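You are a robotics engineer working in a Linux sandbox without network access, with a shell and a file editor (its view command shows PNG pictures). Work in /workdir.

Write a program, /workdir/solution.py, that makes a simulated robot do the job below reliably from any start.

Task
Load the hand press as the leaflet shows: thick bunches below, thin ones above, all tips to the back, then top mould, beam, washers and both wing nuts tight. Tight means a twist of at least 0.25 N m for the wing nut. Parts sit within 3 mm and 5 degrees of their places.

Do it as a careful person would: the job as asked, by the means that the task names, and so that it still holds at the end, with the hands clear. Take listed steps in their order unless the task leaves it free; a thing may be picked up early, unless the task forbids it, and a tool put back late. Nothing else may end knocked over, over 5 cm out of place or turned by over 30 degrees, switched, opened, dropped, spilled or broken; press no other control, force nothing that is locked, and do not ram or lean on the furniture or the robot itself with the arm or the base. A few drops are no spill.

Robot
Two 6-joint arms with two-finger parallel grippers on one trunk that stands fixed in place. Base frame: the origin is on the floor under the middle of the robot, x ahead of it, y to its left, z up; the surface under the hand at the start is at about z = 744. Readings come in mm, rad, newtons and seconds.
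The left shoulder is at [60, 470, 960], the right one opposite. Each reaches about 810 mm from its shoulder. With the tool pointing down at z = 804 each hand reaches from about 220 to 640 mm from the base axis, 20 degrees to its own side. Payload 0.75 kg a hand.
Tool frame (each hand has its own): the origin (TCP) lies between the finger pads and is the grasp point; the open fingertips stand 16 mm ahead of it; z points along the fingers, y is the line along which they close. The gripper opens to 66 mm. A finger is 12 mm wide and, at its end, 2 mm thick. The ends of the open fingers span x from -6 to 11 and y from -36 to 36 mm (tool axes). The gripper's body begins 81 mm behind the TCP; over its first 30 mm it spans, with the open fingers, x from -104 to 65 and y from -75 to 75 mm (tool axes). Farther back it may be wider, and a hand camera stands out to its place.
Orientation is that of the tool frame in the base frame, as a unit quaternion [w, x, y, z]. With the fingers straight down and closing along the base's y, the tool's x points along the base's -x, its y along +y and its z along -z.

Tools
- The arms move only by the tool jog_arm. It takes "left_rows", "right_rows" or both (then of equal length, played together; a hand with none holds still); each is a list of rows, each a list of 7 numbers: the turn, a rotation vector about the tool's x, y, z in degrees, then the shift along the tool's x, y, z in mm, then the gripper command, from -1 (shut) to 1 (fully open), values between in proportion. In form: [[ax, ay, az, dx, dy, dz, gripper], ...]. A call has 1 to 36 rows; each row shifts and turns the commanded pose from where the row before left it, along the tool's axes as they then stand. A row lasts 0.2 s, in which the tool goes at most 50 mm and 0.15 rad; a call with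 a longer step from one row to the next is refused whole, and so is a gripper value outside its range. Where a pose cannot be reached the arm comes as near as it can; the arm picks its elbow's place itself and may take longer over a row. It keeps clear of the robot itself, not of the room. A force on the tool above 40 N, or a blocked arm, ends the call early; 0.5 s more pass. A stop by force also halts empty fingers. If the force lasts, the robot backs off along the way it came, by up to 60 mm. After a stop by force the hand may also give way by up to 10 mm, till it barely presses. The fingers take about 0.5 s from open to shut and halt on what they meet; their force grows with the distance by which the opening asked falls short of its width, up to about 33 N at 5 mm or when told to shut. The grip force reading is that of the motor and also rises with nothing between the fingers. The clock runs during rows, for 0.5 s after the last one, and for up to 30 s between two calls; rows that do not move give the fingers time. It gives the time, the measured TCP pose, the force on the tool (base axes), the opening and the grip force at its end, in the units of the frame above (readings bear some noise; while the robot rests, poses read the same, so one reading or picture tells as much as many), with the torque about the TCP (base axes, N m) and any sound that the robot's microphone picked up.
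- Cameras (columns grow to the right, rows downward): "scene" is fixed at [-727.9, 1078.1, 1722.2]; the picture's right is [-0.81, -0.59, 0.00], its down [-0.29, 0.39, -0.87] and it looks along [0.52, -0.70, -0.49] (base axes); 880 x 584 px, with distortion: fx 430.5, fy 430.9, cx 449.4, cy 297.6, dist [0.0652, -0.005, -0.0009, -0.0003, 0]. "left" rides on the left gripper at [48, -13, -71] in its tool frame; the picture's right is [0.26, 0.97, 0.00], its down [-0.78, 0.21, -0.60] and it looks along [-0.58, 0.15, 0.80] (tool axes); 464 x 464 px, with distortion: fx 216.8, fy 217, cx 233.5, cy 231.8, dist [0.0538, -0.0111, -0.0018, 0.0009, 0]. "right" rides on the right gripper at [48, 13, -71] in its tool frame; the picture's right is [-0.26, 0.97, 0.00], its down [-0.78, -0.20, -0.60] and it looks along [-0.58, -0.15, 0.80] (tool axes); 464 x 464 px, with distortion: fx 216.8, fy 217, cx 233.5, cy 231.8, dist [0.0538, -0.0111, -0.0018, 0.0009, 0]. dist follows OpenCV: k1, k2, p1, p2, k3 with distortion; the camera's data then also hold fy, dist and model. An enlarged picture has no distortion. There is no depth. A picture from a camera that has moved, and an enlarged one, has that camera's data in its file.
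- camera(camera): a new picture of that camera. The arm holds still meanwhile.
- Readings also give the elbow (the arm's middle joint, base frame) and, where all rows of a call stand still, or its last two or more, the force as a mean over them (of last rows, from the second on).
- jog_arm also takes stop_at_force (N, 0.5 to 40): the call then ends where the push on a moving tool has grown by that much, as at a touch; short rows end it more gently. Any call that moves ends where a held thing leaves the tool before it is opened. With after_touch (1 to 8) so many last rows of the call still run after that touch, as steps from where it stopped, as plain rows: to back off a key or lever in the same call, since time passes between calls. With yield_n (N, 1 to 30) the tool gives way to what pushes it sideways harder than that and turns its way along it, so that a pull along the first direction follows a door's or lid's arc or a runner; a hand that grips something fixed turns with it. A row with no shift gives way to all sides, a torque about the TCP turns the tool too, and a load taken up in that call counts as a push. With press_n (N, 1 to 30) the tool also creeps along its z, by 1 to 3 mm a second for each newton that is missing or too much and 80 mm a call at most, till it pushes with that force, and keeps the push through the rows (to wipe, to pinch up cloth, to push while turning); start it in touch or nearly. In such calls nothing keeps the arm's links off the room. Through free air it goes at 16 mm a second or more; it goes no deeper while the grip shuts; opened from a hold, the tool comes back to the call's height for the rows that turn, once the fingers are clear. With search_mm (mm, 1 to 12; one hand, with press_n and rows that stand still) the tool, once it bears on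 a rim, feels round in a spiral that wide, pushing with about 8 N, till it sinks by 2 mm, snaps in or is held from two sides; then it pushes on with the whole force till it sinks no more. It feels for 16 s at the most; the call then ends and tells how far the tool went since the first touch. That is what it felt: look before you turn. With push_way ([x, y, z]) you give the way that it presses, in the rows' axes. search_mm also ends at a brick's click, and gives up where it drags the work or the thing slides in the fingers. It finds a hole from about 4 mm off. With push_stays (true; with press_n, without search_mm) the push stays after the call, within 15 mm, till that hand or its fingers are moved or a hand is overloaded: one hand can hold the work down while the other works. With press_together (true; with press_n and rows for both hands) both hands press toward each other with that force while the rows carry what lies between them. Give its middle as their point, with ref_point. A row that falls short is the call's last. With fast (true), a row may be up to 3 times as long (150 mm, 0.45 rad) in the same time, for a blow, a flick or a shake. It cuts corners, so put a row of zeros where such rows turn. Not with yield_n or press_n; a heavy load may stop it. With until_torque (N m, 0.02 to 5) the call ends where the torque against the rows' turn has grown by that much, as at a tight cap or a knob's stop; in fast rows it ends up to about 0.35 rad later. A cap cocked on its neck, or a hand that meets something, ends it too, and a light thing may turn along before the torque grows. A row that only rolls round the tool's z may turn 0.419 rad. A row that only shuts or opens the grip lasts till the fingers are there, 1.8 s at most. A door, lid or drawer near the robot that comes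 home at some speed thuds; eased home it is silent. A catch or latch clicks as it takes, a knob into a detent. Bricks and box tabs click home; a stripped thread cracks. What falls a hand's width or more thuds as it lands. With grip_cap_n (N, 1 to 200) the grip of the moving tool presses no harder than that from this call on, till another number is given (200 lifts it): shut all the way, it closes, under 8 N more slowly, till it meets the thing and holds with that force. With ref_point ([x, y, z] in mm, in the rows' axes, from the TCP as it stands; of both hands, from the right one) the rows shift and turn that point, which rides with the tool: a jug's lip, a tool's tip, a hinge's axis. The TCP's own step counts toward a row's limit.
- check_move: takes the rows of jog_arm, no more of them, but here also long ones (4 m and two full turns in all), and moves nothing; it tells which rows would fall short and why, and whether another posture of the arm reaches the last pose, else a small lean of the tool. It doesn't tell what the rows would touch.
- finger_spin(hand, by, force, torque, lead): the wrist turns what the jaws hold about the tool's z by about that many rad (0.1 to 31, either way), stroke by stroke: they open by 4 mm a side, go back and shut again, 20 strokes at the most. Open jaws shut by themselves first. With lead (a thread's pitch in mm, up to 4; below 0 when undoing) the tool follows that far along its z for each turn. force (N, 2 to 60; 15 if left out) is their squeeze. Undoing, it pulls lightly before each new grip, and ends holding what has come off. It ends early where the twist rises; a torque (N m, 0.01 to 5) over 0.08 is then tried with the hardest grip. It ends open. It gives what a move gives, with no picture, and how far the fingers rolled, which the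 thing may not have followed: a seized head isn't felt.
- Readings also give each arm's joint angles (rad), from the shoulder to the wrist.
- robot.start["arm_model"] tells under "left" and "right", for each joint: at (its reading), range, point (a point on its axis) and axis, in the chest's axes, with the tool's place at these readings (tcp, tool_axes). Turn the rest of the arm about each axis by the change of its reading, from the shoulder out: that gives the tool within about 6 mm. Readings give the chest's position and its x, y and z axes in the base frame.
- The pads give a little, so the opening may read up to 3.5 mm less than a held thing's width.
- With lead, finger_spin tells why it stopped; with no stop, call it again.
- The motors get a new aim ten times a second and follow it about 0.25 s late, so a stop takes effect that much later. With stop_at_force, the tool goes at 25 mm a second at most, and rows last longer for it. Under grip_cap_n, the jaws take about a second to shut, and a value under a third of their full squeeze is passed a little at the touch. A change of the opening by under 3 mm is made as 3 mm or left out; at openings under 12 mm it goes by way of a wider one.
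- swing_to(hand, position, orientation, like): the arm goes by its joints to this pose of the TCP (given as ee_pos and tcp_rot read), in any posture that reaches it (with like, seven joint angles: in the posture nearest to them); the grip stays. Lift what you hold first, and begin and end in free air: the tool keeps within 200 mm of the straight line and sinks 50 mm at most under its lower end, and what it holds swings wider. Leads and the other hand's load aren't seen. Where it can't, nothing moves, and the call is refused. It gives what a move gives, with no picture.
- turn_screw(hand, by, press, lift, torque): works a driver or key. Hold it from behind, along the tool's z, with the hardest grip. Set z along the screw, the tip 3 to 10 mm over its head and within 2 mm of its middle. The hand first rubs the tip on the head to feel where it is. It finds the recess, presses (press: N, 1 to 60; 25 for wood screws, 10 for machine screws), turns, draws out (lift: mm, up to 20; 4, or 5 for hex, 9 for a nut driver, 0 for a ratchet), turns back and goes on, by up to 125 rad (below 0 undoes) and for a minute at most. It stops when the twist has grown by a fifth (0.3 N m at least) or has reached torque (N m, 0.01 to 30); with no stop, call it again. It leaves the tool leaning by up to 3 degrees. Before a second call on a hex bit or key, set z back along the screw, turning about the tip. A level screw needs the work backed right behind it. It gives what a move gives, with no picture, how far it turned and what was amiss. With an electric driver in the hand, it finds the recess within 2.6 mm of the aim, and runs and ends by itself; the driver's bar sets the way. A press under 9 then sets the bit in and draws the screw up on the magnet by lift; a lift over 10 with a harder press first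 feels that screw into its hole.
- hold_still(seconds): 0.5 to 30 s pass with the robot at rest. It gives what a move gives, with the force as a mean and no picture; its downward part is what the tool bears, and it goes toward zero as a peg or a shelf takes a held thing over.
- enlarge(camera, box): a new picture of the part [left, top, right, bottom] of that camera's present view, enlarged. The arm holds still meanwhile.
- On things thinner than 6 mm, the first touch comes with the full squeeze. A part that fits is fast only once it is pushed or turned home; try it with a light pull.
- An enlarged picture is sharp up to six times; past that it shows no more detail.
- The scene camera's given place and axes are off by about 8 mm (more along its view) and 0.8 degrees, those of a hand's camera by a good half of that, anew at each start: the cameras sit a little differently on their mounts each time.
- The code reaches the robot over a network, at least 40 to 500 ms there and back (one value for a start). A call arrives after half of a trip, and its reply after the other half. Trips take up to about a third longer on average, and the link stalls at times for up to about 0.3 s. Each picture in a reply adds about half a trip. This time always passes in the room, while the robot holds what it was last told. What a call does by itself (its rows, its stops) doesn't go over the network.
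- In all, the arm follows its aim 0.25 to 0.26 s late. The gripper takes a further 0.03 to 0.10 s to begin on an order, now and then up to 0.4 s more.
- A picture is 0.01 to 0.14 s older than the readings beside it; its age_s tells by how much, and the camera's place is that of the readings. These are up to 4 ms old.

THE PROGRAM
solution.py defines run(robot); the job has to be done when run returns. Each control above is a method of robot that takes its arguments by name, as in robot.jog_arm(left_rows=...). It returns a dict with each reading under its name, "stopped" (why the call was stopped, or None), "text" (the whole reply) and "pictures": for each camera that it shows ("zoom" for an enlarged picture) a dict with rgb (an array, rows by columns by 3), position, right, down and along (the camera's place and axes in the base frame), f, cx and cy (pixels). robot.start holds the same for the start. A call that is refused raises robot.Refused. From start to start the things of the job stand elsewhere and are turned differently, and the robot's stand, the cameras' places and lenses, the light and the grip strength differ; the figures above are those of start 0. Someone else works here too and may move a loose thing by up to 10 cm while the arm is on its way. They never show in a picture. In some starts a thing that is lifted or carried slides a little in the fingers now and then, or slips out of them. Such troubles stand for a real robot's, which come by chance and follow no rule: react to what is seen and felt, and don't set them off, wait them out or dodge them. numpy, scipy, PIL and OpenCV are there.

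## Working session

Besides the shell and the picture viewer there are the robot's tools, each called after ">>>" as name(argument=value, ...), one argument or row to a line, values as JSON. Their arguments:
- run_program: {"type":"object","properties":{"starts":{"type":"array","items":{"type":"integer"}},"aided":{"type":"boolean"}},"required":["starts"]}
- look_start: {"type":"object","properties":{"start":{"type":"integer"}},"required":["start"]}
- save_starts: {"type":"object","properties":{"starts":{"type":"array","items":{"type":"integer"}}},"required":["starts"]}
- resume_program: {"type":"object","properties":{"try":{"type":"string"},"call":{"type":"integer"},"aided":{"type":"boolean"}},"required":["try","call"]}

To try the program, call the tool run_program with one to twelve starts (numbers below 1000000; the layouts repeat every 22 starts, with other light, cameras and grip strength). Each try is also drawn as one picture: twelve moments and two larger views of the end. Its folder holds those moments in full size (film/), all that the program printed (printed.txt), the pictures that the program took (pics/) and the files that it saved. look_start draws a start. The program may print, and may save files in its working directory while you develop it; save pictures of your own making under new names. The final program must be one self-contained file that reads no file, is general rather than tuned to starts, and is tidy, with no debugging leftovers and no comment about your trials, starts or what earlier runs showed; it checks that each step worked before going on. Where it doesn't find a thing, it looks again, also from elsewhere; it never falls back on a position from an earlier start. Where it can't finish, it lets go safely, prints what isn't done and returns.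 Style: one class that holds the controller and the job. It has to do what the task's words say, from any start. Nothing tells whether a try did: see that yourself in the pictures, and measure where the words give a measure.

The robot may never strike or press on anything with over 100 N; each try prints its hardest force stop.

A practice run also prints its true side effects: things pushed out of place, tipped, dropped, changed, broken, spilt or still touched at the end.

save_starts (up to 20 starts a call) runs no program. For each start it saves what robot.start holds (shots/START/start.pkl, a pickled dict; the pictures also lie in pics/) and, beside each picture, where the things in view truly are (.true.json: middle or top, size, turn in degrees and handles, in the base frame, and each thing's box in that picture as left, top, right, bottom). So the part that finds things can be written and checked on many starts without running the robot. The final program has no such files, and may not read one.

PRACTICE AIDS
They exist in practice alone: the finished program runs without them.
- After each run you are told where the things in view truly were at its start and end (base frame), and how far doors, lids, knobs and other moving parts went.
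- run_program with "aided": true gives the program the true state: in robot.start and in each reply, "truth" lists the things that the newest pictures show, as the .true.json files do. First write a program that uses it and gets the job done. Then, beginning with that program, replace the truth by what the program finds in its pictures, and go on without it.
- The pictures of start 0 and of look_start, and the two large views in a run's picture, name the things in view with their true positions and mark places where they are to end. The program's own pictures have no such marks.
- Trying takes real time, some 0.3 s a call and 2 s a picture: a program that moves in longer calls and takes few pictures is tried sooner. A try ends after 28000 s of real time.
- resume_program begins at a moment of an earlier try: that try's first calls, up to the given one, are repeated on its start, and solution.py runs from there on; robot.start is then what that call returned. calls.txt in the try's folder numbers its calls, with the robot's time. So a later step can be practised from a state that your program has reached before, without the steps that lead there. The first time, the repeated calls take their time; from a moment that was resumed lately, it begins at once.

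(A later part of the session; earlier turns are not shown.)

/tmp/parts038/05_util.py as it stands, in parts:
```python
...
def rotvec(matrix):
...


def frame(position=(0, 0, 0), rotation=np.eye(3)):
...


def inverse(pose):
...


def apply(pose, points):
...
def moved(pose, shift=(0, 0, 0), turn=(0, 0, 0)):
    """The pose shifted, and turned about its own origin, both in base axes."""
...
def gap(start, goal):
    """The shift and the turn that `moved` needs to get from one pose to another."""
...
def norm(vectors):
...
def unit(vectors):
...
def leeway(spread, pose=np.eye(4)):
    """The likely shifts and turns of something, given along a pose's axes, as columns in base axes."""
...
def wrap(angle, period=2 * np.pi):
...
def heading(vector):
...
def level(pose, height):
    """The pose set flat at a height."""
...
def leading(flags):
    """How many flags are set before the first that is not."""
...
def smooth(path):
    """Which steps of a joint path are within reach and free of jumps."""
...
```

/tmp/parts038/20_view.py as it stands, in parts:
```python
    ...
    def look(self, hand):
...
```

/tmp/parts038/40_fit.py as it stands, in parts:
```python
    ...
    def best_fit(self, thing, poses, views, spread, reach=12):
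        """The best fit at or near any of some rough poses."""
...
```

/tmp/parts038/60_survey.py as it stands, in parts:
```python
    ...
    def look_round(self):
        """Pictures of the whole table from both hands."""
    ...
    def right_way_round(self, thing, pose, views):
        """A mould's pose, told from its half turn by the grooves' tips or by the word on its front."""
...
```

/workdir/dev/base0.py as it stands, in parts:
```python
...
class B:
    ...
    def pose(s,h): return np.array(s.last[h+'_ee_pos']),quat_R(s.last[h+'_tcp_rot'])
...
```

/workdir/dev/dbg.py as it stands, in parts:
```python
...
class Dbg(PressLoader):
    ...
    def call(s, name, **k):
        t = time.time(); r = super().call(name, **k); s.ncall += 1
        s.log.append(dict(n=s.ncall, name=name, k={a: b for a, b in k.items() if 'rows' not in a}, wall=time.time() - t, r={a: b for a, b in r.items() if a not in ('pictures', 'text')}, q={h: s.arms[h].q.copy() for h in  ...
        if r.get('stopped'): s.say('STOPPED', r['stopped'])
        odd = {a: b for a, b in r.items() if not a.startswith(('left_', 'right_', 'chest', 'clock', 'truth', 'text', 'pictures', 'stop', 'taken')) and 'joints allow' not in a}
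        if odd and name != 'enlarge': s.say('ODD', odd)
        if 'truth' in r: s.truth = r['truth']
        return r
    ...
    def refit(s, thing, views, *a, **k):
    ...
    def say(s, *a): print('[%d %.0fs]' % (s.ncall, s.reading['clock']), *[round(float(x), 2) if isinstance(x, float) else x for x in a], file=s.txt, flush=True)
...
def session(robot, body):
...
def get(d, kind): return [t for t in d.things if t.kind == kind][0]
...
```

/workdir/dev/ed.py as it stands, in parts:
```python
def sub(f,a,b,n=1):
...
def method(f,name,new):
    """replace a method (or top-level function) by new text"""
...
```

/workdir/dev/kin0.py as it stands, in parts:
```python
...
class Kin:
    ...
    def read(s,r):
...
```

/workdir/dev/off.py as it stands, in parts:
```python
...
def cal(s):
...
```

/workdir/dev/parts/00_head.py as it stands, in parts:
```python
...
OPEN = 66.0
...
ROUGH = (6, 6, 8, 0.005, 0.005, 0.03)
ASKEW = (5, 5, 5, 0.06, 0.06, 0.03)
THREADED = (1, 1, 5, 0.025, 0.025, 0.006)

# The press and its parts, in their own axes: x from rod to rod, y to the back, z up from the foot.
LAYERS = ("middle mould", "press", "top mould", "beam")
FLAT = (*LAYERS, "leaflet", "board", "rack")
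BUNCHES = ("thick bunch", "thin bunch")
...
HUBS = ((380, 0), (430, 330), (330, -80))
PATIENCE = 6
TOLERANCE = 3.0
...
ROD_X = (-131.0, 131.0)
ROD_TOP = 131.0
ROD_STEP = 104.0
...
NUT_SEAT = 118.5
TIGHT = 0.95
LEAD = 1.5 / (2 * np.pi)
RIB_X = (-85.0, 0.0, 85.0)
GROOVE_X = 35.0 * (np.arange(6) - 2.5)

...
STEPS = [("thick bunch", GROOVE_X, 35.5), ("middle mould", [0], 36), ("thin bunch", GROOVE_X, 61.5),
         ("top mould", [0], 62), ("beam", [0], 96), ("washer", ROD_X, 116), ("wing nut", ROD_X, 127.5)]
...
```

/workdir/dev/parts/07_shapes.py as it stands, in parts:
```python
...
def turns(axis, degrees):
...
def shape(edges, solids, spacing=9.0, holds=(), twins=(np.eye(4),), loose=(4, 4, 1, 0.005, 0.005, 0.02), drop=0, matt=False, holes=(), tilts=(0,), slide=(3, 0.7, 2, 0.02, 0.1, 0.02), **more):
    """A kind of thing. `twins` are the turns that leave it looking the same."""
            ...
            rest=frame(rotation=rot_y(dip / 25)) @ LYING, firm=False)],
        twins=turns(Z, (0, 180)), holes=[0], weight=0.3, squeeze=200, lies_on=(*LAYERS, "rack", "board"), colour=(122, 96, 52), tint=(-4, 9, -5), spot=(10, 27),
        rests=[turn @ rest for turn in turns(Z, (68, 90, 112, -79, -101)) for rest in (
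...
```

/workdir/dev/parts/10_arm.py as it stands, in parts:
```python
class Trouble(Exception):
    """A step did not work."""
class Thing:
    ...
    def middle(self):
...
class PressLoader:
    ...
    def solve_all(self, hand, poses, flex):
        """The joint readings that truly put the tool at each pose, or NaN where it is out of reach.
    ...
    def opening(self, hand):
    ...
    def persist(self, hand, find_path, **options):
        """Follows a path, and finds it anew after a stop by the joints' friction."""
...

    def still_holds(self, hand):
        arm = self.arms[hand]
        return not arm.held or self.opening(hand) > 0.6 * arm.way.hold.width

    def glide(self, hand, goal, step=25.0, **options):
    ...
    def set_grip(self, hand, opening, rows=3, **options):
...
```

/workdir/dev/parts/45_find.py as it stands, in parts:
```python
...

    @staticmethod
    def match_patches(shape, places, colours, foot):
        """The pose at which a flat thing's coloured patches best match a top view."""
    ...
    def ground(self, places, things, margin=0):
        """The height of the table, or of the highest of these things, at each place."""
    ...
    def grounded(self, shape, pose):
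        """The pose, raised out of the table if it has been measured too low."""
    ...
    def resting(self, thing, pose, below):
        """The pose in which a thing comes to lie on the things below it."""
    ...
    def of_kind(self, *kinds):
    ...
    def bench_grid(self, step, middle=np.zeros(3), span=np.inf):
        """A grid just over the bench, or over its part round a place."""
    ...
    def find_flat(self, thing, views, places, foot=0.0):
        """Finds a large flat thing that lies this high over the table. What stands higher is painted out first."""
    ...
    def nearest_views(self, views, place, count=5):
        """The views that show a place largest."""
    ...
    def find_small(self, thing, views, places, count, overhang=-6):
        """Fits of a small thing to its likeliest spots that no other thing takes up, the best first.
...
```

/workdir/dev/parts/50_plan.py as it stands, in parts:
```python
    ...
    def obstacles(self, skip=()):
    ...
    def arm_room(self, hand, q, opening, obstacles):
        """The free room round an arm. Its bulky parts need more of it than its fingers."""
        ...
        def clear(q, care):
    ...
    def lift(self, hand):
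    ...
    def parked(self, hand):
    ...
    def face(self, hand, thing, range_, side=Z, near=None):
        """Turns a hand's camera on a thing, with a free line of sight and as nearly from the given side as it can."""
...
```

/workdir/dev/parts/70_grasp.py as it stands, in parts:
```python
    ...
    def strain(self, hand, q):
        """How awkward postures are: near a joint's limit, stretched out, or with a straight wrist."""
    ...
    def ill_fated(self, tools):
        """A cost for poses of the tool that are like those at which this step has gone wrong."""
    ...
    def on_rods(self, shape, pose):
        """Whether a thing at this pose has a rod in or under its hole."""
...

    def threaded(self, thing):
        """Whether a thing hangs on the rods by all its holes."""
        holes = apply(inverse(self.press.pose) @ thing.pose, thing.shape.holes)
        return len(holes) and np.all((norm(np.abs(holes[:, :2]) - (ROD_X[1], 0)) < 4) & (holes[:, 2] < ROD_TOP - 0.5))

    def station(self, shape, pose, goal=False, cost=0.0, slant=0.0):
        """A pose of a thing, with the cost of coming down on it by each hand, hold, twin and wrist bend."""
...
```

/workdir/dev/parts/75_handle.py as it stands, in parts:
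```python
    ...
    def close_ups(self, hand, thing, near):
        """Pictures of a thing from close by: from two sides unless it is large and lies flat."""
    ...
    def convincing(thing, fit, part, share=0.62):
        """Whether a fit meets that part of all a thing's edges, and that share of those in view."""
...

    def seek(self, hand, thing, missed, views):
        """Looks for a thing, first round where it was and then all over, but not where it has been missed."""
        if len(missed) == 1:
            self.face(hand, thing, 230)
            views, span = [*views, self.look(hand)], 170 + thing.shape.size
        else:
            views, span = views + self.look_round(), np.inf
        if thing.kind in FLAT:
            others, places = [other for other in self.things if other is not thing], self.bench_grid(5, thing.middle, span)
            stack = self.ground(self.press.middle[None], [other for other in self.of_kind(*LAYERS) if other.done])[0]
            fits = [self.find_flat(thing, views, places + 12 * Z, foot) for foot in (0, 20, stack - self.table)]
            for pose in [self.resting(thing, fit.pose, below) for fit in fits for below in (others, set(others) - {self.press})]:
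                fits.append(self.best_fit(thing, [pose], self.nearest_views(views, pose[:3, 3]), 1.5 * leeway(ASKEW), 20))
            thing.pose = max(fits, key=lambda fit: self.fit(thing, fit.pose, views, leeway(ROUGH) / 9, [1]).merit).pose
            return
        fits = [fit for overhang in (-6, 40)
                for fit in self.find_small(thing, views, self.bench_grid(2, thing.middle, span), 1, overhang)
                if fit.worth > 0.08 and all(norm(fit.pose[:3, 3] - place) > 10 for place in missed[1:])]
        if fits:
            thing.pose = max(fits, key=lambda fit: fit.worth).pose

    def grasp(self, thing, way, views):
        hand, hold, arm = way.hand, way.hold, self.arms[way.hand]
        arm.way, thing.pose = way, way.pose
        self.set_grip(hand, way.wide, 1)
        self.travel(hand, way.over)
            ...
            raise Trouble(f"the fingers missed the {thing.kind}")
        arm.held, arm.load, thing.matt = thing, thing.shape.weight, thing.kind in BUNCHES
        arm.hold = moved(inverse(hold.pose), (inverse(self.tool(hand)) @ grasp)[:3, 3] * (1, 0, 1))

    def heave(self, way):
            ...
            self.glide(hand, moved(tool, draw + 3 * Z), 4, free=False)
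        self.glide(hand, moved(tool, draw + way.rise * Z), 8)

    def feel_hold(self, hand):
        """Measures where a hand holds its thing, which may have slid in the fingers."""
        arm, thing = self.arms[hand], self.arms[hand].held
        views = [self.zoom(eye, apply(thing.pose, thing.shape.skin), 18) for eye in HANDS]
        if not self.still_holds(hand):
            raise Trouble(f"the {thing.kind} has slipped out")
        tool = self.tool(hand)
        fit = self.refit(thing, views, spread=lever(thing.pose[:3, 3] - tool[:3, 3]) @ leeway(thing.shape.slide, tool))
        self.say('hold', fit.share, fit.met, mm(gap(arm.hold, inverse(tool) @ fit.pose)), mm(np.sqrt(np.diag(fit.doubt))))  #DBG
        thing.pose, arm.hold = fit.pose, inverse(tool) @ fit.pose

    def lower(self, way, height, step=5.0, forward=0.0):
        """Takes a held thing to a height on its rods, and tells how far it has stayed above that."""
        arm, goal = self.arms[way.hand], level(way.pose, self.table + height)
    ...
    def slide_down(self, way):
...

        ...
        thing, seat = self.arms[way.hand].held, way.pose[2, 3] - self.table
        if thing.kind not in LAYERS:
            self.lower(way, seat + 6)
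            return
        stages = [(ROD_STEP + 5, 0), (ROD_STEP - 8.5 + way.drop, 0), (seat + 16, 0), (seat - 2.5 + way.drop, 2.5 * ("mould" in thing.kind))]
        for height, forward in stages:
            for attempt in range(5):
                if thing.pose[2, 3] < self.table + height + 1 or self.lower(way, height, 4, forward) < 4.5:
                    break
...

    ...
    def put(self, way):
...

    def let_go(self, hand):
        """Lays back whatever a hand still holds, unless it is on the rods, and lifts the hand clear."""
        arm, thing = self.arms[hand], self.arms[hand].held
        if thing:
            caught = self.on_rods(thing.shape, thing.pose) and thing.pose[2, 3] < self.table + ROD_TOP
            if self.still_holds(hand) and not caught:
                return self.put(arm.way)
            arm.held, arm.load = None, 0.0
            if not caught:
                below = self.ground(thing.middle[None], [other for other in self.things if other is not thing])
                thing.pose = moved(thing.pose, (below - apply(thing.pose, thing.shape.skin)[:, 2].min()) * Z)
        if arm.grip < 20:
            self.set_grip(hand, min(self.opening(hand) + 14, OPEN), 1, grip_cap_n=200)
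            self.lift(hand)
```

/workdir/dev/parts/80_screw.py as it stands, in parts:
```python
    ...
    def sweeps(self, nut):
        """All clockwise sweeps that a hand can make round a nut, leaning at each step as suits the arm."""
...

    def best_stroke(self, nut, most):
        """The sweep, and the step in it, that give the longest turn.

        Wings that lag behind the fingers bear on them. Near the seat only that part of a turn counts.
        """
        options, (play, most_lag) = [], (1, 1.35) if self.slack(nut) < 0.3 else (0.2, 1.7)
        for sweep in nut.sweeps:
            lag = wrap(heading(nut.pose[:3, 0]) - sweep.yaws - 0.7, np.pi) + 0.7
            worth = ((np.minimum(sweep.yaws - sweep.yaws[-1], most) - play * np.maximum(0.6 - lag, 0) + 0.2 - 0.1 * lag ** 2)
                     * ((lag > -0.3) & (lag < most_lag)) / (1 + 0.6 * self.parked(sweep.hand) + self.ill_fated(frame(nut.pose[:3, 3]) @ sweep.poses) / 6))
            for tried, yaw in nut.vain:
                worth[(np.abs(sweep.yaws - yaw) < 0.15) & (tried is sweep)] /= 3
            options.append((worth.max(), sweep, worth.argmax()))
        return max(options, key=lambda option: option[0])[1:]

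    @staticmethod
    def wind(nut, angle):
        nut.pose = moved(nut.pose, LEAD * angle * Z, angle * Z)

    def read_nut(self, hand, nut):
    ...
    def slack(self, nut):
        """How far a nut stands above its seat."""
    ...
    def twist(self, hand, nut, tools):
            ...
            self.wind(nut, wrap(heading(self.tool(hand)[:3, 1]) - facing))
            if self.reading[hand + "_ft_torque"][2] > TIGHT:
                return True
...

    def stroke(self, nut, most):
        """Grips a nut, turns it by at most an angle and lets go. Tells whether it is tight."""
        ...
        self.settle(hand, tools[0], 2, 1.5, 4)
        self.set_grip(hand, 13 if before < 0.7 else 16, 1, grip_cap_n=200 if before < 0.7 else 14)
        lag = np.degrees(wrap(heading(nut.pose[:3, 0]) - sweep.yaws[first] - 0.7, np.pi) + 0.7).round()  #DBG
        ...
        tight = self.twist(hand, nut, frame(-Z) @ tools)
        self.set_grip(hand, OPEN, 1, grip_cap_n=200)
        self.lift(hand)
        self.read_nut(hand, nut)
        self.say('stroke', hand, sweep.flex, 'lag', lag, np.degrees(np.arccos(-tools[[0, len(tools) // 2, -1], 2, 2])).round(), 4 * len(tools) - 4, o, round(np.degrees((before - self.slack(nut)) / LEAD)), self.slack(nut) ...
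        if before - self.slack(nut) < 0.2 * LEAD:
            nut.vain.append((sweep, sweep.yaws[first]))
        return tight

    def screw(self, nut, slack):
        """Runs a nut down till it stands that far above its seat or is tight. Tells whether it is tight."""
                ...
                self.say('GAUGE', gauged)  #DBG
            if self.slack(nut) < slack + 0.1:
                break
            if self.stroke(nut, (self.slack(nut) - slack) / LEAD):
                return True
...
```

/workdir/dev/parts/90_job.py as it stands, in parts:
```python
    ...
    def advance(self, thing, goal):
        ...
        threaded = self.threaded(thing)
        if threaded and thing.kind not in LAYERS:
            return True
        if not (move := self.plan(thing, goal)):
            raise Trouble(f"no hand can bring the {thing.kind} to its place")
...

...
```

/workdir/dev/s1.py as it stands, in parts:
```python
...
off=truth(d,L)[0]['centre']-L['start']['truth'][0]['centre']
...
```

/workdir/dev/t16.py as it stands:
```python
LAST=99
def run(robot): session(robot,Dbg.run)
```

```bash
cd /workdir/dev && ./lg 041_start8 "stroke|GAUGE|MARK 1[789]" | head -44 | cut -c1-90; cat n1.py
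```

```text
[719] MARK 17
[773] GAUGE 7.89
[781] stroke left 1 lag 34.0 [44 48 62] 48 17.9 63 7.63 False
[789] stroke left 1 lag -14.0 [44 50 62] 32 17.7 0 7.63 False
[799] stroke left -1 lag -14.0 [50 50 62] 32 16.3 0 7.63 False
[808] stroke left -1 lag -13.0 [50 48 58] 28 16.9 1 7.63 False
[819] stroke left 1 lag -14.0 [46 48 58] 28 18.6 16 7.56 False
[830] stroke left -1 lag -14.0 [50 56 62] 16 16.0 0 7.56 False
[840] stroke left 1 lag -14.0 [50 56 62] 16 18.1 -1 7.56 False
[848] stroke left 1 lag -13.0 [48 54 58] 12 17.7 0 7.56 False
[857] stroke left -1 lag -17.0 [48 50 58] 16 17.5 0 7.57 False
[865] stroke left -1 lag -1.0 [58 62 62] 4 17.7 0 7.57 False
[872] stroke left 1 lag -0.0 [58 62 62] 4 18.1 0 7.57 False
[883] stroke left -1 lag -4.0 [54 58 58] 4 18.1 1 7.57 False
[892] stroke left 1 lag -17.0 [48 56 62] 20 18.1 -4 7.58 False
[903] stroke left -1 lag -13.0 [50 56 62] 20 15.4 0 7.58 False
[915] stroke left 1 lag -17.0 [46 50 58] 20 16.0 -1 7.58 False
[929] stroke left -1 lag -12.0 [48 50 58] 16 17.7 0 7.58 False
[939] stroke left 1 lag 4.0 [58 58 58] 0 15.0 0 7.58 False
[948] stroke left -1 lag 4.0 [58 62 62] 4 15.0 0 7.58 False
[955] stroke left 1 lag 4.0 [58 62 62] 4 15.8 0 7.58 False
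[968] stroke left -1 lag -1.0 [54 58 58] 4 16.3 0 7.58 False
[977] stroke left 1 lag -12.0 [48 56 62] 20 17.7 0 7.58 False
[986] stroke left -1 lag -12.0 [50 56 62] 20 16.9 0 7.59 False
[997] stroke left 1 lag -16.0 [46 50 58] 20 18.4 -1 7.59 False
[1010] stroke left -1 lag -11.0 [48 50 58] 16 16.1 8 7.56 False
[1020] stroke left 1 lag 97.0 [62 44 62] 84 44.6 18 7.48 False
[1028] stroke left 1 lag 79.0 [60 46 50] 36 42.8 92 7.1 False
[1036] stroke left 1 lag 23.0 [44 48 62] 48 17.9 53 6.88 False
[1045] stroke left 1 lag -14.0 [44 50 62] 32 16.7 0 6.88 False
[1054] stroke left -1 lag -14.0 [50 50 62] 32 15.8 0 6.88 False
[1065] stroke left -1 lag -13.0 [50 48 58] 28 15.4 1 6.88 False
[1076] stroke left 1 lag -14.0 [44 50 62] 32 18.1 2 6.87 False
[1086] stroke left -1 lag -16.0 [50 50 62] 32 16.3 0 6.87 False
[1095] stroke left -1 lag -17.0 [50 48 58] 28 17.5 2 6.86 False
[1104] stroke left 1 lag -15.0 [44 48 58] 24 18.6 2 6.85 False
[1111] stroke left 1 lag 8.0 [58 58 58] 0 16.0 0 6.85 False
[1119] stroke left 1 lag 8.0 [58 62 62] 4 18.1 0 6.85 False
[1130] stroke left -1 lag 8.0 [58 62 62] 4 15.0 0 6.85 False
[1138] stroke left -1 lag 4.0 [54 58 58] 4 16.7 0 6.85 False
[1147] stroke left 1 lag -16.0 [44 48 58] 24 17.9 0 6.85 False
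[1158] stroke left 1 lag -8.0 [48 56 62] 20 17.9 0 6.85 False
[1170] stroke left -1 lag -8.0 [50 56 62] 20 15.4 0 6.85 False
[1180] stroke left -1 lag -8.0 [48 50 58] 16 17.3 1 6.85 False
import glob,os,sys,re,numpy as np
for run in sorted(glob.glob('/workdir/runs/0'+sys.argv[1]+'_*')):
    R={'left':[],'right':[]}; left=0
    for l in open(run+'/log.txt'):
        if 'left the tool' in l: left=1
        if '] stroke' in l:
            w=l.split(']')[-1].split(); R[l.split()[3]].append([float(w[0]),float(w[1]),float(w[2]),left,float(w[2])<10]); left=0
    if R['left'] or R['right']: print(os.path.basename(run)[1:],' | '.join('%s n%d cmd%d open%.1f got%d left%.1f vain%.1f'%(h[0],len(r),*np.mean(r,0)) for h,r in R.items() if r))
```

```bash
cd /workdir/dev && cat n2.py; sed -n 1,60p off.py | cut -c1-220
```

```text
from off import *
from multiprocessing import Pool
def one(s):
    d,V,L=cal(s); o='%d:'%s
    for kind,xs,z in STEPS:
        for x,th in zip(xs,d.of_kind(kind)): th.pose=d.press.pose@frame((x,0,z))
    for n in d.of_kind('wing nut'):
        S=d.sweeps(n); cov=np.zeros(45,bool)
        for w in S: cov[np.round(np.degrees(-w.yaws)/4).astype(int)%45]=1
        o+=' %d/%d'%(max(len(w.yaws)*4-4 for w in S),cov.sum()*4)
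    return o
with Pool(2) as p: print(' | '.join(p.map(one,list(map(int,sys.argv[1:])) or S20,1)))
"""offline helpers: from off import *"""
import os; os.environ['OPENBLAS_NUM_THREADS']='1'
import build, sys, glob, json, types
open('/tmp/sol_%d.py'%os.getpid(),'w').write(build.source()); exec(compile(build.source(),'/tmp/sol_%d.py'%os.getpid(),'exec'))
import pickle, time
from plot import *
np.set_printoptions(precision=2,suppress=True,linewidth=200)
def load(run):
    L=pickle.load(open(f'/workdir/runs/{run}/log.pkl','rb'))
    L['views']=[Record(**dict({'blockers':[],**v},rgb=cv2.imdecode(v['rgb'],1))) for v in L['views']]; return L
def fresh(start): return PressLoader(Record(start=start))
def restore(L,name):
    d=PressLoader.__new__(PressLoader); d.__dict__.update(pickle.loads(L['marks'][name])); unpack(d); return d
S12=[0,1,2,3,4,5,6,8,11,12,14,17]
S20=list(range(20))
def survey(s): return load(('006' if s in S12 else '017')+f'_start{s}')
def cal(s):
    L=survey(s); d=fresh(L['start']); V,D=pickle.load(open(f'/tmp/cal{s}.pkl','rb')); d.__dict__.update(D); unpack(d)
    for h in HANDS: d.arms[h].limits=fresh(L['start']).arms[h].limits
    for t in d.of_kind(*SMALL): t.pose=d.grounded(t.shape,t.pose)
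    return d,[d.prepare(v) for v in V],L

def overlay(d,v,items,scale=1.0):
    im=cv2.resize(v.rgb[...,::-1],None,fx=scale,fy=scale,interpolation=cv2.INTER_CUBIC if scale>1 else cv2.INTER_AREA)
    for th,pose in items:
        _,U,N=d.shown_edges(v,th,pose)
        for u in U: cv2.circle(im,tuple(np.round(((u+.5)*scale-.5)*8).astype(int)),6,(255,255,0),-1,cv2.LINE_AA,3)
    return im
def mm(g): return (g * np.repeat([1, 1000], 3)).round(1)
PressLoader.say=lambda s,*a:None
def show(T): return np.r_[T[:3,3],np.degrees(heading(T[:3,0])),T[:2,2]*1000]

def pack(D):
    T = D['things']; ix = lambda v: ('#', T.index(v)) if isinstance(v, Thing) else v
    D = {k: ix(v) for k, v in D.items()}; D['things'] = [{k: ix(v) for k, v in vars(t).items() if k not in ('shape', 'screens')} for t in T]
    D['arms'] = {h: Record(**{k: ix(v) for k, v in vars(a).items()}) for h, a in D['arms'].items()}; return D
def unpack(s):
    s.mishaps=[]
    T = [Thing(t['kind'], t['pose']) for t in s.things]
    for t, u in zip(T, s.things): t.__dict__.update(u)
    s.things = T
    for o in [s, *T, *s.arms.values()]:
        for k, v in list(vars(o).items()):
            if isinstance(v, tuple) and len(v) == 2 and isinstance(v[0], str) and v[0] == '#': setattr(o, k, T[v[1]])
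def truth(d,L):
    """true things, shifted into our frame by the big parts"""
    T=L['start']['truth']; names={'middle mould':'middle mould','top mould':'top mould','beam':'press beam'}
    A=np.array([[t for t in T if t['name']==names[th.kind]][0]['centre'][:2] for th in d.things if th.kind in names]); B=np.array([th.pose[:2,3] for th in d.things if th.kind in names])
    return [dict(t,centre=np.array(t['centre'])+np.r_[(B-A).mean(0),0]) for t in T]
def scene(L,n):
    """the loader with things as at picture n, and that view"""
    d=restore(L,list(L['marks'])[0]); v=[v for v in L['views'] if v.n==n][0]; v=Record(**vars(v)); d.prepare(v)
    for t,(k,p) in zip(d.things,v.things):
        t.pose=p; t.done=k=='press' or (k in LAYERS and d.on_rods(t.shape,p) and abs(p[2,3]-d.table-[z for kk,_,z in STEPS if kk==k][0])<.01)
    e=[e for e in L['log'] if e['n']==n][0]; d.reading=e['r']
    for h in HANDS: d.arms[h].q=e['q'][h]
    return d,v
```

```bash
cd /workdir/dev && ./py n2.py; cat > n3.py <<'E'
from off import *
for s in (8,12,18,3):
    d,V,L=cal(s)
    for kind,xs,z in STEPS:
        for x,th in zip(xs,d.of_kind(kind)): th.pose=d.press.pose@frame((x,0,z))
    o=''
    for n in d.of_kind('wing nut'):
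        o+=' | r=%d'%min(norm((a.shoulder-n.middle)[:2]) for a in d.arms.values())
        for st,b in ((4,.68),(4,.6),(6,.52),(12,.68)):
            def easy_steps(hand,q,obstacles,opening):
                easy = (d.strain(hand, q) < st) & (q[:, 2] > b)
                easy[easy] = [d.arm_room(hand, k, opening, obstacles) > 1 for k in q[easy]]
                return easy[1:] & easy[:-1] & smooth(q)
            d.easy_steps=easy_steps
            o+=' %d'%max(len(w.yaws)*4-4 for w in d.sweeps(n))
    print(s,o)
E
./py n3.py
```

```text
0: 344/180 56/112 | 1: 148/152 124/128 | 2: 168/172 88/144 | 3: 124/128 160/164 | 4: 344/180 120/176 | 5: 152/156 96/164 | 6: 344/180 112/180 | 7: 348/180 96/180 | 8: 84/88 128/132 | 9: 344/180 168/180 | 10: 348/180 100/180 | 11: 344/180 120/172 | 12: 112/116 88/92 | 13: 344/180 100/180 | 14: 348/180 124/180 | 15: 348/180 104/176 | 16: 344/180 164/168 | 17: 156/160 80/136 | 18: 124/128 108/112 | 19: 168/172 136/140
8  | r=695 84 84 84 84 | r=630 128 128 136 128
12  | r=659 112 112 112 112 | r=687 88 88 92 92
18  | r=638 124 128 128 124 | r=667 108 108 108 108
3  | r=638 124 128 128 124 | r=586 160 164 168 160
```

```bash
cd /workdir/dev && cp -r parts /tmp/parts_041 && cat > e.py <<'E'
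from ed import *
sub('00','PATIENCE = 6','PATIENCE = 9')
sub('00','THREADED = (1, 1, 5, 0.025, 0.025, 0.006)','THREADED = (1, 1, 5, 0.025, 0.025, 0.006)\nPERCHED = (1.5, 1.5, 4, 0.15, 0.15, 0.2)')
method('10','still_holds','''
    def still_holds(self, hand):
        return not self.arms[hand].held or self.opening(hand) > 1
''')
method('75','inspect','''
    def measure(self, thing, views):
        """The best fit of a thing in any of the ways in which it may lie or hang near where it is taken to be."""
        flat, others = level(thing.pose, thing.pose[2, 3]), [other for other in self.things if other is not thing]
        if thing.kind in LAYERS and self.on_rods(thing.shape, flat):
            falls = [moved(flat, -fall * Z) for fall in range(0, 110, 12)]
            return self.refit(thing, views, falls, leeway(THREADED, flat))
        guesses = [flat]
        if thing.kind in BUNCHES:
            guesses = [flat @ frame(along * Y) @ turn for along in (0, -16, 16) for turn in turns(Z, (0, 180))]
        if thing is self.middle:
            guesses += [self.resting(thing, flat @ frame(along * X), others) for along in (-GROOVE, GROOVE)]
        fits = [self.refit(thing, views, [thing.pose, *guesses])]
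        for rod in (self.press.pose @ frame(x * X) for x in ROD_X if len(thing.shape.holes) == 1):
            if norm((rod - flat)[:2, 3]) < 30:
                perches = [rod @ moved(turn, z * Z) for z in (118, 124, 130) for turn in turns(Z, range(0, 180, 30))]
                fits.append(self.best_fit(thing, perches, views, leeway(PERCHED)))
        return max(fits, key=lambda fit: fit.merit)

    def inspect(self, hand, thing, near=None):
        """Measures a thing from close by, after seeking it if it is not where it was. Gives the views."""
        missed, views, mould = [], [], "mould" in thing.kind
        while len(missed) < 4:
            if missed:
                self.seek(hand, thing, missed, views)
            views = self.close_ups(hand, thing, near)
            fit = self.measure(thing, views)
            self.say('inspect', thing.kind, fit.share, fit.met, gap(thing.pose, fit.pose)[:3], np.sqrt(np.diag(fit.doubt))[2], np.degrees(np.arccos(np.prod([unit(v.pose[:3, 3] - thing.middle) for v in views], 0).sum().clip(-1, 1))))  #DBG
            if self.convincing(thing, fit, 0.27 * len(views), 0.74 if mould else 0.62):
                thing.pose = (self.right_way_round(thing, fit.pose, views) if mould
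                              else self.grounded(thing.shape, fit.pose))
                return views
            missed.append(thing.pose[:3, 3])
        raise Trouble(f"the {thing.kind} is nowhere to be seen")
''')
sub('00','GROOVE_X = 35.0 * (np.arange(6) - 2.5)','GROOVE = 35.0\nGROOVE_X = GROOVE * (np.arange(6) - 2.5)')
method('75','seek','''
    def seek(self, hand, thing, missed, views):
        """Looks for a thing, first round where it was and then all over, but not where it has been missed."""
        if len(missed) == 1:
            self.face(hand, thing, 230)
            views, span = [*views, self.look(hand)], 170 + thing.shape.size
        else:
            views, span = views + self.look_round(), np.inf
        if thing.kind in FLAT:
            thing.pose = self.find_fallen(thing, views, self.bench_grid(5, thing.middle, span))
            return
        fits = [fit for overhang in (-6, 40)
                for fit in self.find_small(thing, views, self.bench_grid(2, thing.middle, span), 1, overhang)
                if fit.worth > 0.08 and all(norm(fit.pose[:3, 3] - place) > 10 for place in missed[1:])]
        if fits:
            thing.pose = max(fits, key=lambda fit: fit.worth).pose
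''')
sub('45','''    @staticmethod
    def spots(''','''    def find_fallen(self, thing, views, places):
        """The pose of a large flat thing that may lie on others or lean on them. A mould may seem a groove off."""
        others = [other for other in self.things if other is not thing]
        stack = self.ground(self.press.middle[None], [other for other in self.of_kind(*LAYERS) if other.done])[0]

        def best_near(poses):
            rests = [self.resting(thing, pose, below)
                     for pose in poses for below in (others, set(others) - {self.press})]
            poses += [self.best_fit(thing, [pose], self.nearest_views(views, pose[:3, 3]), 1.5 * leeway(ASKEW), 20).pose
                      for pose in rests]
            return max(poses, key=lambda pose: self.fit(thing, pose, views, leeway(ROUGH) / 9, [1]).merit)

        best = best_near([self.find_flat(thing, views, places + 12 * Z, foot).pose
                          for foot in (0, 20, stack - self.table)])
        return best_near([best @ frame(along * X) for along in (0, -GROOVE, GROOVE)])

    @staticmethod
    def spots(''')
sub('75','''        arm.held, arm.load, thing.matt = thing, thing.shape.weight, thing.kind in BUNCHES
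''','''        arm.held, arm.load, arm.width, thing.matt = thing, thing.shape.weight, self.opening(hand), thing.kind in BUNCHES
''')
sub('75','''        self.glide(hand, moved(tool, draw + way.rise * Z), 8)
''','''        self.glide(hand, moved(tool, draw + way.rise * Z), 8)
        self.check_hold(hand)

    def check_hold(self, hand):
        if abs(self.opening(hand) - self.arms[hand].width) > 2.7:
            raise Trouble(f"the {self.arms[hand].held.kind} has slipped")
''')
sub('75','''        if not self.still_holds(hand):
            raise Trouble(f"the {thing.kind} has slipped out")
''','''        self.check_hold(hand)
''')
sub('75','''        thing.pose, arm.hold = fit.pose, inverse(tool) @ fit.pose
''','''        thing.pose, arm.hold = fit.pose, inverse(tool) @ fit.pose
        if thing.kind not in BUNCHES and (fit.share < 0.5 or norm(rotvec(arm.hold @ arm.way.hold.pose)) > 0.4):
            raise Trouble(f"the {thing.kind} has turned in the fingers")
''')
sub('75','''        if thing.kind not in LAYERS:
            self.lower(way, seat + 6)
            return
        stages = [(ROD_STEP + 5, 0), (ROD_STEP - 8.5 + way.drop, 0), (seat + 16, 0), (seat - 2.5 + way.drop, 2.5 * ("mould" in thing.kind))]
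        for height, forward in stages:
''','''        stages = [(ROD_STEP + 5, 0), (ROD_STEP - 8.5 + way.drop, 0), (seat + 16, 0),
                  (seat - 2.5 + way.drop, 2.5 * ("mould" in thing.kind))]
        for height, forward in stages if thing.kind in LAYERS else [(seat + 5, 0)]:
''')
method('75','let_go','''
    def let_go(self, hand):
        """Lays back whatever a hand still holds, unless it is on the rods, and lifts the hand clear."""
        arm, thing = self.arms[hand], self.arms[hand].held
        if thing:
            caught = self.on_rods(thing.shape, thing.pose) and thing.pose[2, 3] < self.table + ROD_TOP + 2
            if self.still_holds(hand) and not self.threaded(thing, 1.3):
                if caught:
                    self.lift(hand)
                return self.put(arm.way)
            arm.held, arm.load = None, 0.0
            if not caught:
                below = self.ground(thing.middle[None], [other for other in self.things if other is not thing])
                thing.pose = moved(thing.pose, (below - apply(thing.pose, thing.shape.skin)[:, 2].min()) * Z)
        if arm.grip < 23:
            self.set_grip(hand, min(self.opening(hand) + 14, OPEN), 1, grip_cap_n=200)
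            self.lift(hand)
''')
method('70','threaded','''
    def threaded(self, thing, depth=0.5):
        """Whether the rods reach that far into all of a thing's holes."""
        holes = apply(inverse(self.press.pose) @ thing.pose, thing.shape.holes)
        return len(holes) and np.all((norm(np.abs(holes[:, :2]) - (ROD_X[1], 0)) < 4) & (holes[:, 2] < ROD_TOP - depth))
''')
sub('90','''        if threaded and thing.kind not in LAYERS:
            return True
''','''        if threaded and (thing.kind == "wing nut" or thing.kind == "washer" and thing.pose[2, 3] < goal[2, 3] + 2):
            return True
''')
sub('07','''squeeze=200, lies_on=(*LAYERS, "rack", "board"), colour=(122''','''squeeze=200, lies_on=(*LAYERS, "rack", "board", "washer"), colour=(122''')
sub('dbg.py',"        t = time.time(); r = super().call(name, **k); s.ncall += 1\n","        if s.ncall > globals().get('CAP', 2200): raise SystemError('cap')\n        t = time.time(); r = super().call(name, **k); s.ncall += 1\n")
E
python3 e.py && python3 build.py t16.py && ./py s1.py 041_start13 336 342
```

```text
[338, 340, 342] middle mould [ 504.  138.  823. -109. -473.   64.]
[ 472.  156.  785. -134. -320.   -7.] 4s
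[(44, 511, 160, 797, -135.0, 19)] [467.7  155.52 797.21]
[np.float64(0.95), np.float64(0.99), np.float64(0.97)]
```

```bash
cd /workdir/dev && cat > e.py <<'E'
from ed import *
method('70','threaded','''
    def threaded(self, thing):
        """Whether a thing hangs on the rods by all its holes."""
        holes = apply(inverse(self.press.pose) @ thing.pose, thing.shape.holes)
        return len(holes) and np.all((norm(np.abs(holes[:, :2]) - (ROD_X[1], 0)) < 4) & (holes[:, 2] < ROD_TOP - 0.5))
''')
method('70','on_rods','''
    def on_rods(self, shape, pose, within=5):
        """Whether a thing at this pose has a rod in or under a hole."""
        holes = apply(inverse(self.press.pose) @ pose, shape.holes)
        return np.any(norm(np.abs(holes[:, :2]) - (ROD_X[1], 0)) < within)
''')
sub('75','''            caught = self.on_rods(thing.shape, thing.pose) and thing.pose[2, 3] < self.table + ROD_TOP + 2
            if self.still_holds(hand) and not self.threaded(thing, 1.3):
                if caught:
''','''            near = self.on_rods(thing.shape, thing.pose, 12)
            caught = near and thing.pose[2, 3] < self.table + ROD_TOP - 1.3
            if self.still_holds(hand) and not caught:
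                if near:
''')
sub('75','''            falls = [moved(flat, -fall * Z) for fall in range(0, 110, 12)]
            return self.refit(thing, views, falls, leeway(THREADED, flat))
''','''            perches = [flat, *(level(flat, self.table + z) for z in range(36, 140, 12))]
            return self.refit(thing, views, perches, leeway(THREADED, flat))
''')
sub('80','''    def stroke(self''','''    def nudge(self, hand, nut):
        """Pushes a nut's nearer wing on beyond the end of a sweep, if there is room for that."""
        arm, tool = self.arms[hand], self.tool(hand)
        side = tool[:3, 1] * np.sign(np.cross(tool[:3, 2], tool[:3, 1])[2])
        back = 6 * Z + 22 * np.cross(Z, side)
        shifts = [6 * Z, *np.linspace(back, back + NUDGE * side, 4)]
        q = self.solve_all(hand, np.array([moved(tool, shift) for shift in shifts]), arm.q[4])
        easy = self.easy_steps(hand, q, self.obstacles([nut]), OPEN)
        self.say('nudge', easy)  #DBG
        if easy[:2].all():
            self.set_grip(hand, 22, 1)
            self.persist(hand, lambda: list(q[:leading(easy) + 1]), free=False, rest=1)
            self.wind(nut, -0.5)

    def stroke(self''')
sub('80','''        self.set_grip(hand, 13 if before < 0.7 else 16, 1,''','''        self.set_grip(hand, GRIP, 1,''')
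sub('80','''        self.set_grip(hand, OPEN, 1, grip_cap_n=200)
        self.lift(hand)
        self.read_nut''','''        o2 = self.opening(hand)  #DBG
        if nut.vain and not tight and angles[-1] < most and self.opening(hand) < 25:
            self.nudge(hand, nut)
        self.set_grip(hand, OPEN, 1, grip_cap_n=200)
        self.lift(hand)
        self.read_nut''')
sub('80',"4 * len(tools) - 4, o, round","4 * len(tools) - 4, o, o2, round")
sub('00','TIGHT = 0.95\n','TIGHT = 0.95\nGRIP = 12\nNUDGE = 26\n')
E
python3 e.py && cat > t17.py <<'E'
LAST=18; CAP=1100
def run(robot): session(robot,Dbg.run)
E
python3 build.py t17.py 041_start8 17
```

```text
resume at call 719
```

>>> resume_program(
  try="041_start8",
  call=719,
  aided=true,
)

```text
start 8: the program ran to its end; ended at 2904 s after 382 calls; force stops 3, the hardest at 40 N; side effects: none; picture: runs/042_start8/film.png
truly, at the start (base frame, mm): middle mould middle [452.0, -10.0, 750.0], turned -98.0 degrees; top mould middle [738.0, 398.0, 754.0], turned 83.0 degrees; press beam middle [529.0, 347.0, 747.0], turned -102.0 degrees; thick bunch middle [666.0, -241.0, 751.0], turned 25.0 degrees; thick bunch middle [596.0, -321.0, 756.0], turned -5.0 degrees; thick bunch middle [394.0, -526.0, 748.0], turned -10.0 degrees; thick bunch middle [488.0, -258.0, 756.0], turned 96.0 degrees; thick bunch middle [586.0, -429.0, 756.0], turned -5.0 degrees; thick bunch middle [583.0, -464.0, 756.0], turned 175.0 degrees; thin bunch middle [309.0, -346.0, 745.0], turned -95.0 degrees; thin bunch middle [417.0, -305.0, 753.0], turned -5.0 degrees; thin bunch middle [413.0, -341.0, 753.0], turned -5.0 degrees; thin bunch middle [327.0, -119.0, 745.0], turned -100.0 degrees; thin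 bunch middle [407.0, -413.0, 753.0], turned -5.0 degrees; thin bunch middle [404.0, -448.0, 753.0], turned -5.0 degrees; press washer middle [428.0, 277.0, 755.0], turned -95.0 degrees
truly, at the end (base frame, mm): middle mould middle [631.0, -42.0, 786.0], turned -95.0 degrees; top mould middle [631.0, -42.0, 816.0], turned -95.0 degrees; press beam middle [631.0, -41.0, 843.0], turned -95.0 degrees; press washer middle [619.0, -172.0, 855.0], turned 115.0 degrees; press washer middle [643.0, 88.0, 855.0], turned -127.0 degrees; wing nut middle [642.0, 88.0, 875.0], turned 121.0 degrees; wing nut middle [658.0, 170.0, 749.0], turned -5.0 degrees; hand press leaflet middle [849.0, -138.0, 870.0], turned -94.0 degrees; thin bunch board middle [412.0, -357.0, 744.0], turned -95.0 degrees; wing nut board middle [430.0, 317.0, 747.0], turned -96.0 degrees; thick bunch board middle [591.0, -374.0, 745.0], turned -95.0 degrees
                                      ^^^^^^^^^^^^^^^^^^^^^^^^
SystemError: cap
```

```bash
cd /workdir/dev; ./lg 042_start8 "stroke|GAUGE|MARK|TROUB|nudge" | sed 's/True/T/g; s/False/F/g' | head -70 | cut -c1-90
```

```text
[757] GAUGE 9.4
[764] stroke left -1 lag -14.0 [48 54 62] 20 16.9 11.6 -1 9.4 F
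[769] nudge [T T T F]
[774] stroke left 1 lag -14.0 [46 54 62] 20 16.9 12.2 2 9.39 F
[781] nudge [T T T F]
[786] stroke left 1 lag -16.0 [48 54 62] 20 16.0 12.2 -1 9.39 F
[793] nudge [T T T F]
[798] stroke left -1 lag -15.0 [48 54 62] 20 17.5 13.3 3 9.38 F
[809] nudge [T T T F]
[814] stroke left 1 lag -6.0 [54 58 62] 8 15.0 10.3 1 9.38 F
[821] nudge [T T T F]
[826] stroke left 1 lag 97.0 [60 44 62] 84 45.2 14.6 191 8.58 F
[836] stroke left 1 lag 86.0 [60 44 62] 84 45.8 31.7 130 8.04 F
[842] nudge [T T T F]
[847] stroke left 1 lag -16.0 [46 46 62] 56 16.7 12.7 24 7.94 F
[853] nudge [T T T F]
[858] stroke left -1 lag -15.0 [50 50 62] 32 16.3 10.8 -6 7.97 F
[865] nudge [T T T F]
[870] stroke left 1 lag -17.0 [44 48 62] 40 15.8 12.7 4 7.95 F
[876] nudge [T T T F]
[881] stroke left 1 lag -13.0 [46 48 62] 32 16.7 13.5 16 7.88 F
[887] nudge [T T T F]
[892] stroke left 1 lag -5.0 [54 58 62] 8 14.8 10.3 -19 7.96 F
[898] nudge [T T T F]
[903] stroke left 1 lag -15.0 [48 48 62] 36 16.9 13.5 20 7.88 F
[916] nudge [T T T F]
[921] stroke left -1 lag -6.0 [54 58 62] 8 17.3 14.2 -12 7.93 F
[926] nudge [T T T F]
[931] stroke left -1 lag 6.0 [54 58 62] 8 14.2 12.9 2 7.92 F
[939] nudge [T T T F]
[944] stroke left 1 lag -16.0 [44 50 62] 28 18.1 13.1 25 7.82 F
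[950] nudge [T T T F]
[955] stroke left 1 lag 83.0 [60 44 62] 84 45.4 13.9 147 7.21 F
[961] nudge [T T T F]
[966] stroke left 1 lag -16.0 [48 48 62] 36 15.6 13.3 21 7.12 F
[972] nudge [T T T F]
[977] stroke left 1 lag 96.0 [60 44 62] 84 45.4 14.4 157 6.46 F
[984] nudge [T T T F]
[989] stroke left 1 lag -14.0 [48 48 62] 36 14.4 11.8 9 6.43 F
[996] nudge [T T T F]
[1001] stroke left 1 lag -15.0 [46 52 62] 28 17.3 11.6 1 6.42 F
[1007] nudge [T T T F]
[1012] stroke left -1 lag -16.0 [48 50 62] 28 16.7 13.9 5 6.4 F
[1023] nudge [T T T F]
[1028] stroke left 1 lag -17.0 [46 50 62] 24 16.9 13.1 -5 6.42 F
[1037] nudge [T T T F]
[1042] stroke left -1 lag -8.0 [48 54 62] 20 14.8 13.3 -8 6.46 F
[1046] nudge [T T T F]
[1051] stroke left -1 lag -16.0 [52 50 62] 36 16.0 12.5 4 6.44 F
[1058] nudge [T T T F]
[1063] stroke left -1 lag -16.0 [50 48 62] 32 16.9 13.9 6 6.41 F
[1068] nudge [T T T F]
[1073] stroke left 1 lag 2.0 [54 58 62] 8 16.9 13.7 -3 6.43 F
[1080] nudge [T T T F]
[1085] stroke left 1 lag 5.0 [54 58 62] 8 15.6 11.2 -3 6.44 F
[1094] nudge [T T T F]
[1099] stroke left -1 lag 8.0 [54 58 62] 8 15.4 14.1 0 6.44 F
 if self.stroke(nut, (self.slack(nut) - slack) / LEAD):
 File "solution.py", line 1976, in stroke
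```

```bash
cd /workdir/dev && cat > e.py <<'E'
from ed import *
method('80','nudge','')
sub('80','''        if nut.vain and not tight and angles[-1] < most and self.opening(hand) < 25:
            self.nudge(hand, nut)
''','')
sub('00','GRIP = 12\nNUDGE = 26\n','GRIP = 6\n')
method('80','best_stroke','''
    def best_stroke(self, nut, most):
        """The sweep, and the step in it, that give the longest turn.

        Wings that lag behind the fingers bear on them. Near the seat only that part of a turn counts,
        and a nut is taken by the tips of its wings only where nothing else helps.
        """
        options, seated = [], self.slack(nut) < 0.3
        for sweep in nut.sweeps:
            lag = wrap(heading(nut.pose[:3, 0]) - sweep.yaws - 0.7, np.pi) + 0.7
            worth = np.minimum(sweep.yaws - sweep.yaws[-1], most) + 0.2
            worth -= 0.1 * lag ** 2 + (1 if seated else 0.2) * np.maximum(0.6 - lag, 0)
            worth *= (lag > -0.3) * np.select([lag < (1.35 if seated else 1.7), lag < 2], [1, 0.2 if seated else 0.7])
            worth /= 1 + 0.6 * self.parked(sweep.hand) + self.ill_fated(frame(nut.pose[:3, 3]) @ sweep.poses) / 6
            for tried, yaw in nut.vain:
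                worth[(np.abs(sweep.yaws - yaw) < 0.15) & (tried is sweep)] /= 3
            options.append((worth.max(), sweep, worth.argmax()))
        return max(options, key=lambda option: option[0])[1:]
''')
sub('80','''[2] > TIGHT:''','''[2] > TIGHT - 0.06 * min(len(nut.vain), 4):''')
sub('80','''            nut.vain.append((sweep, sweep.yaws[first]))
''','''            nut.vain.append((sweep, sweep.yaws[first]))
        elif before - self.slack(nut) > LEAD:
            nut.vain = []
''')
sub('80','''            if self.slack(nut) < slack + 0.1:
                break
''','''            if self.slack(nut) < slack + 0.1:
                return False
''')
sub('80','''                return True
        return False
''','''                return True
        return False
''',0)
s=open('parts/80_screw.py').read(); a='''            if self.stroke(nut, (self.slack(nut) - slack) / LEAD):
                return True
        return False
'''
sub('80',a,'''            if self.stroke(nut, (self.slack(nut) - slack) / LEAD):
                return True
            if len(nut.vain) > 8:
                break
        raise Trouble("a wing nut does not go down its rod")
''')
E
python3 e.py && cat > t17.py <<'E'
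LAST=99; CAP=1500
def run(robot): session(robot,Dbg.run)
E
python3 build.py t17.py 041_start8 17
```

```text
resume at call 719
```

>>> resume_program(
  try="041_start8",
  call=719,
  aided=true,
)

```text
start 8: the program ran to its end; ended at 3925 s after 782 calls; force stops 11, the hardest at 40 N; side effects: none; picture: runs/043_start8/film.png
truly, at the start (base frame, mm): middle mould middle [452.0, -10.0, 750.0], turned -98.0 degrees; top mould middle [738.0, 398.0, 754.0], turned 83.0 degrees; press beam middle [529.0, 347.0, 747.0], turned -102.0 degrees; thick bunch middle [666.0, -241.0, 751.0], turned 25.0 degrees; thick bunch middle [596.0, -321.0, 756.0], turned -5.0 degrees; thick bunch middle [394.0, -526.0, 748.0], turned -10.0 degrees; thick bunch middle [488.0, -258.0, 756.0], turned 96.0 degrees; thick bunch middle [586.0, -429.0, 756.0], turned -5.0 degrees; thick bunch middle [583.0, -464.0, 756.0], turned 175.0 degrees; thin bunch middle [309.0, -346.0, 745.0], turned -95.0 degrees; thin bunch middle [417.0, -305.0, 753.0], turned -5.0 degrees; thin bunch middle [413.0, -341.0, 753.0], turned -5.0 degrees; thin bunch middle [327.0, -119.0, 745.0], turned -100.0 degrees; thin bunch middle [407.0, -413.0, 753.0], turned -5.0 degrees; thin bunch middle [404.0, -448.0, 753.0], turned -5.0 degrees; press washer middle [428.0, 277.0, 755.0], turned -95.0 degrees
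truly, at the end (base frame, mm): middle mould middle [631.0, -42.0, 786.0], turned -95.0 degrees; top mould middle [631.0, -42.0, 816.0], turned -95.0 degrees; press beam middle [631.0, -41.0, 843.0], turned -95.0 degrees; press washer middle [620.0, -172.0, 855.0], turned 115.0 degrees; press washer middle [642.0, 89.0, 855.0], turned -120.0 degrees; wing nut middle [642.0, 88.0, 869.0], turned 109.0 degrees; wing nut middle [658.0, 170.0, 749.0], turned -5.0 degrees; hand press leaflet middle [849.0, -138.0, 870.0], turned -94.0 degrees; thin bunch board middle [412.0, -357.0, 744.0], turned -95.0 degrees; wing nut board middle [430.0, 317.0, 747.0], turned -96.0 degrees; thick bunch board middle [591.0, -374.0, 745.0], turned -95.0 degrees
                                      ^^^^^^^^^^^^^^^^^^^^^^^^
SystemError: cap
```

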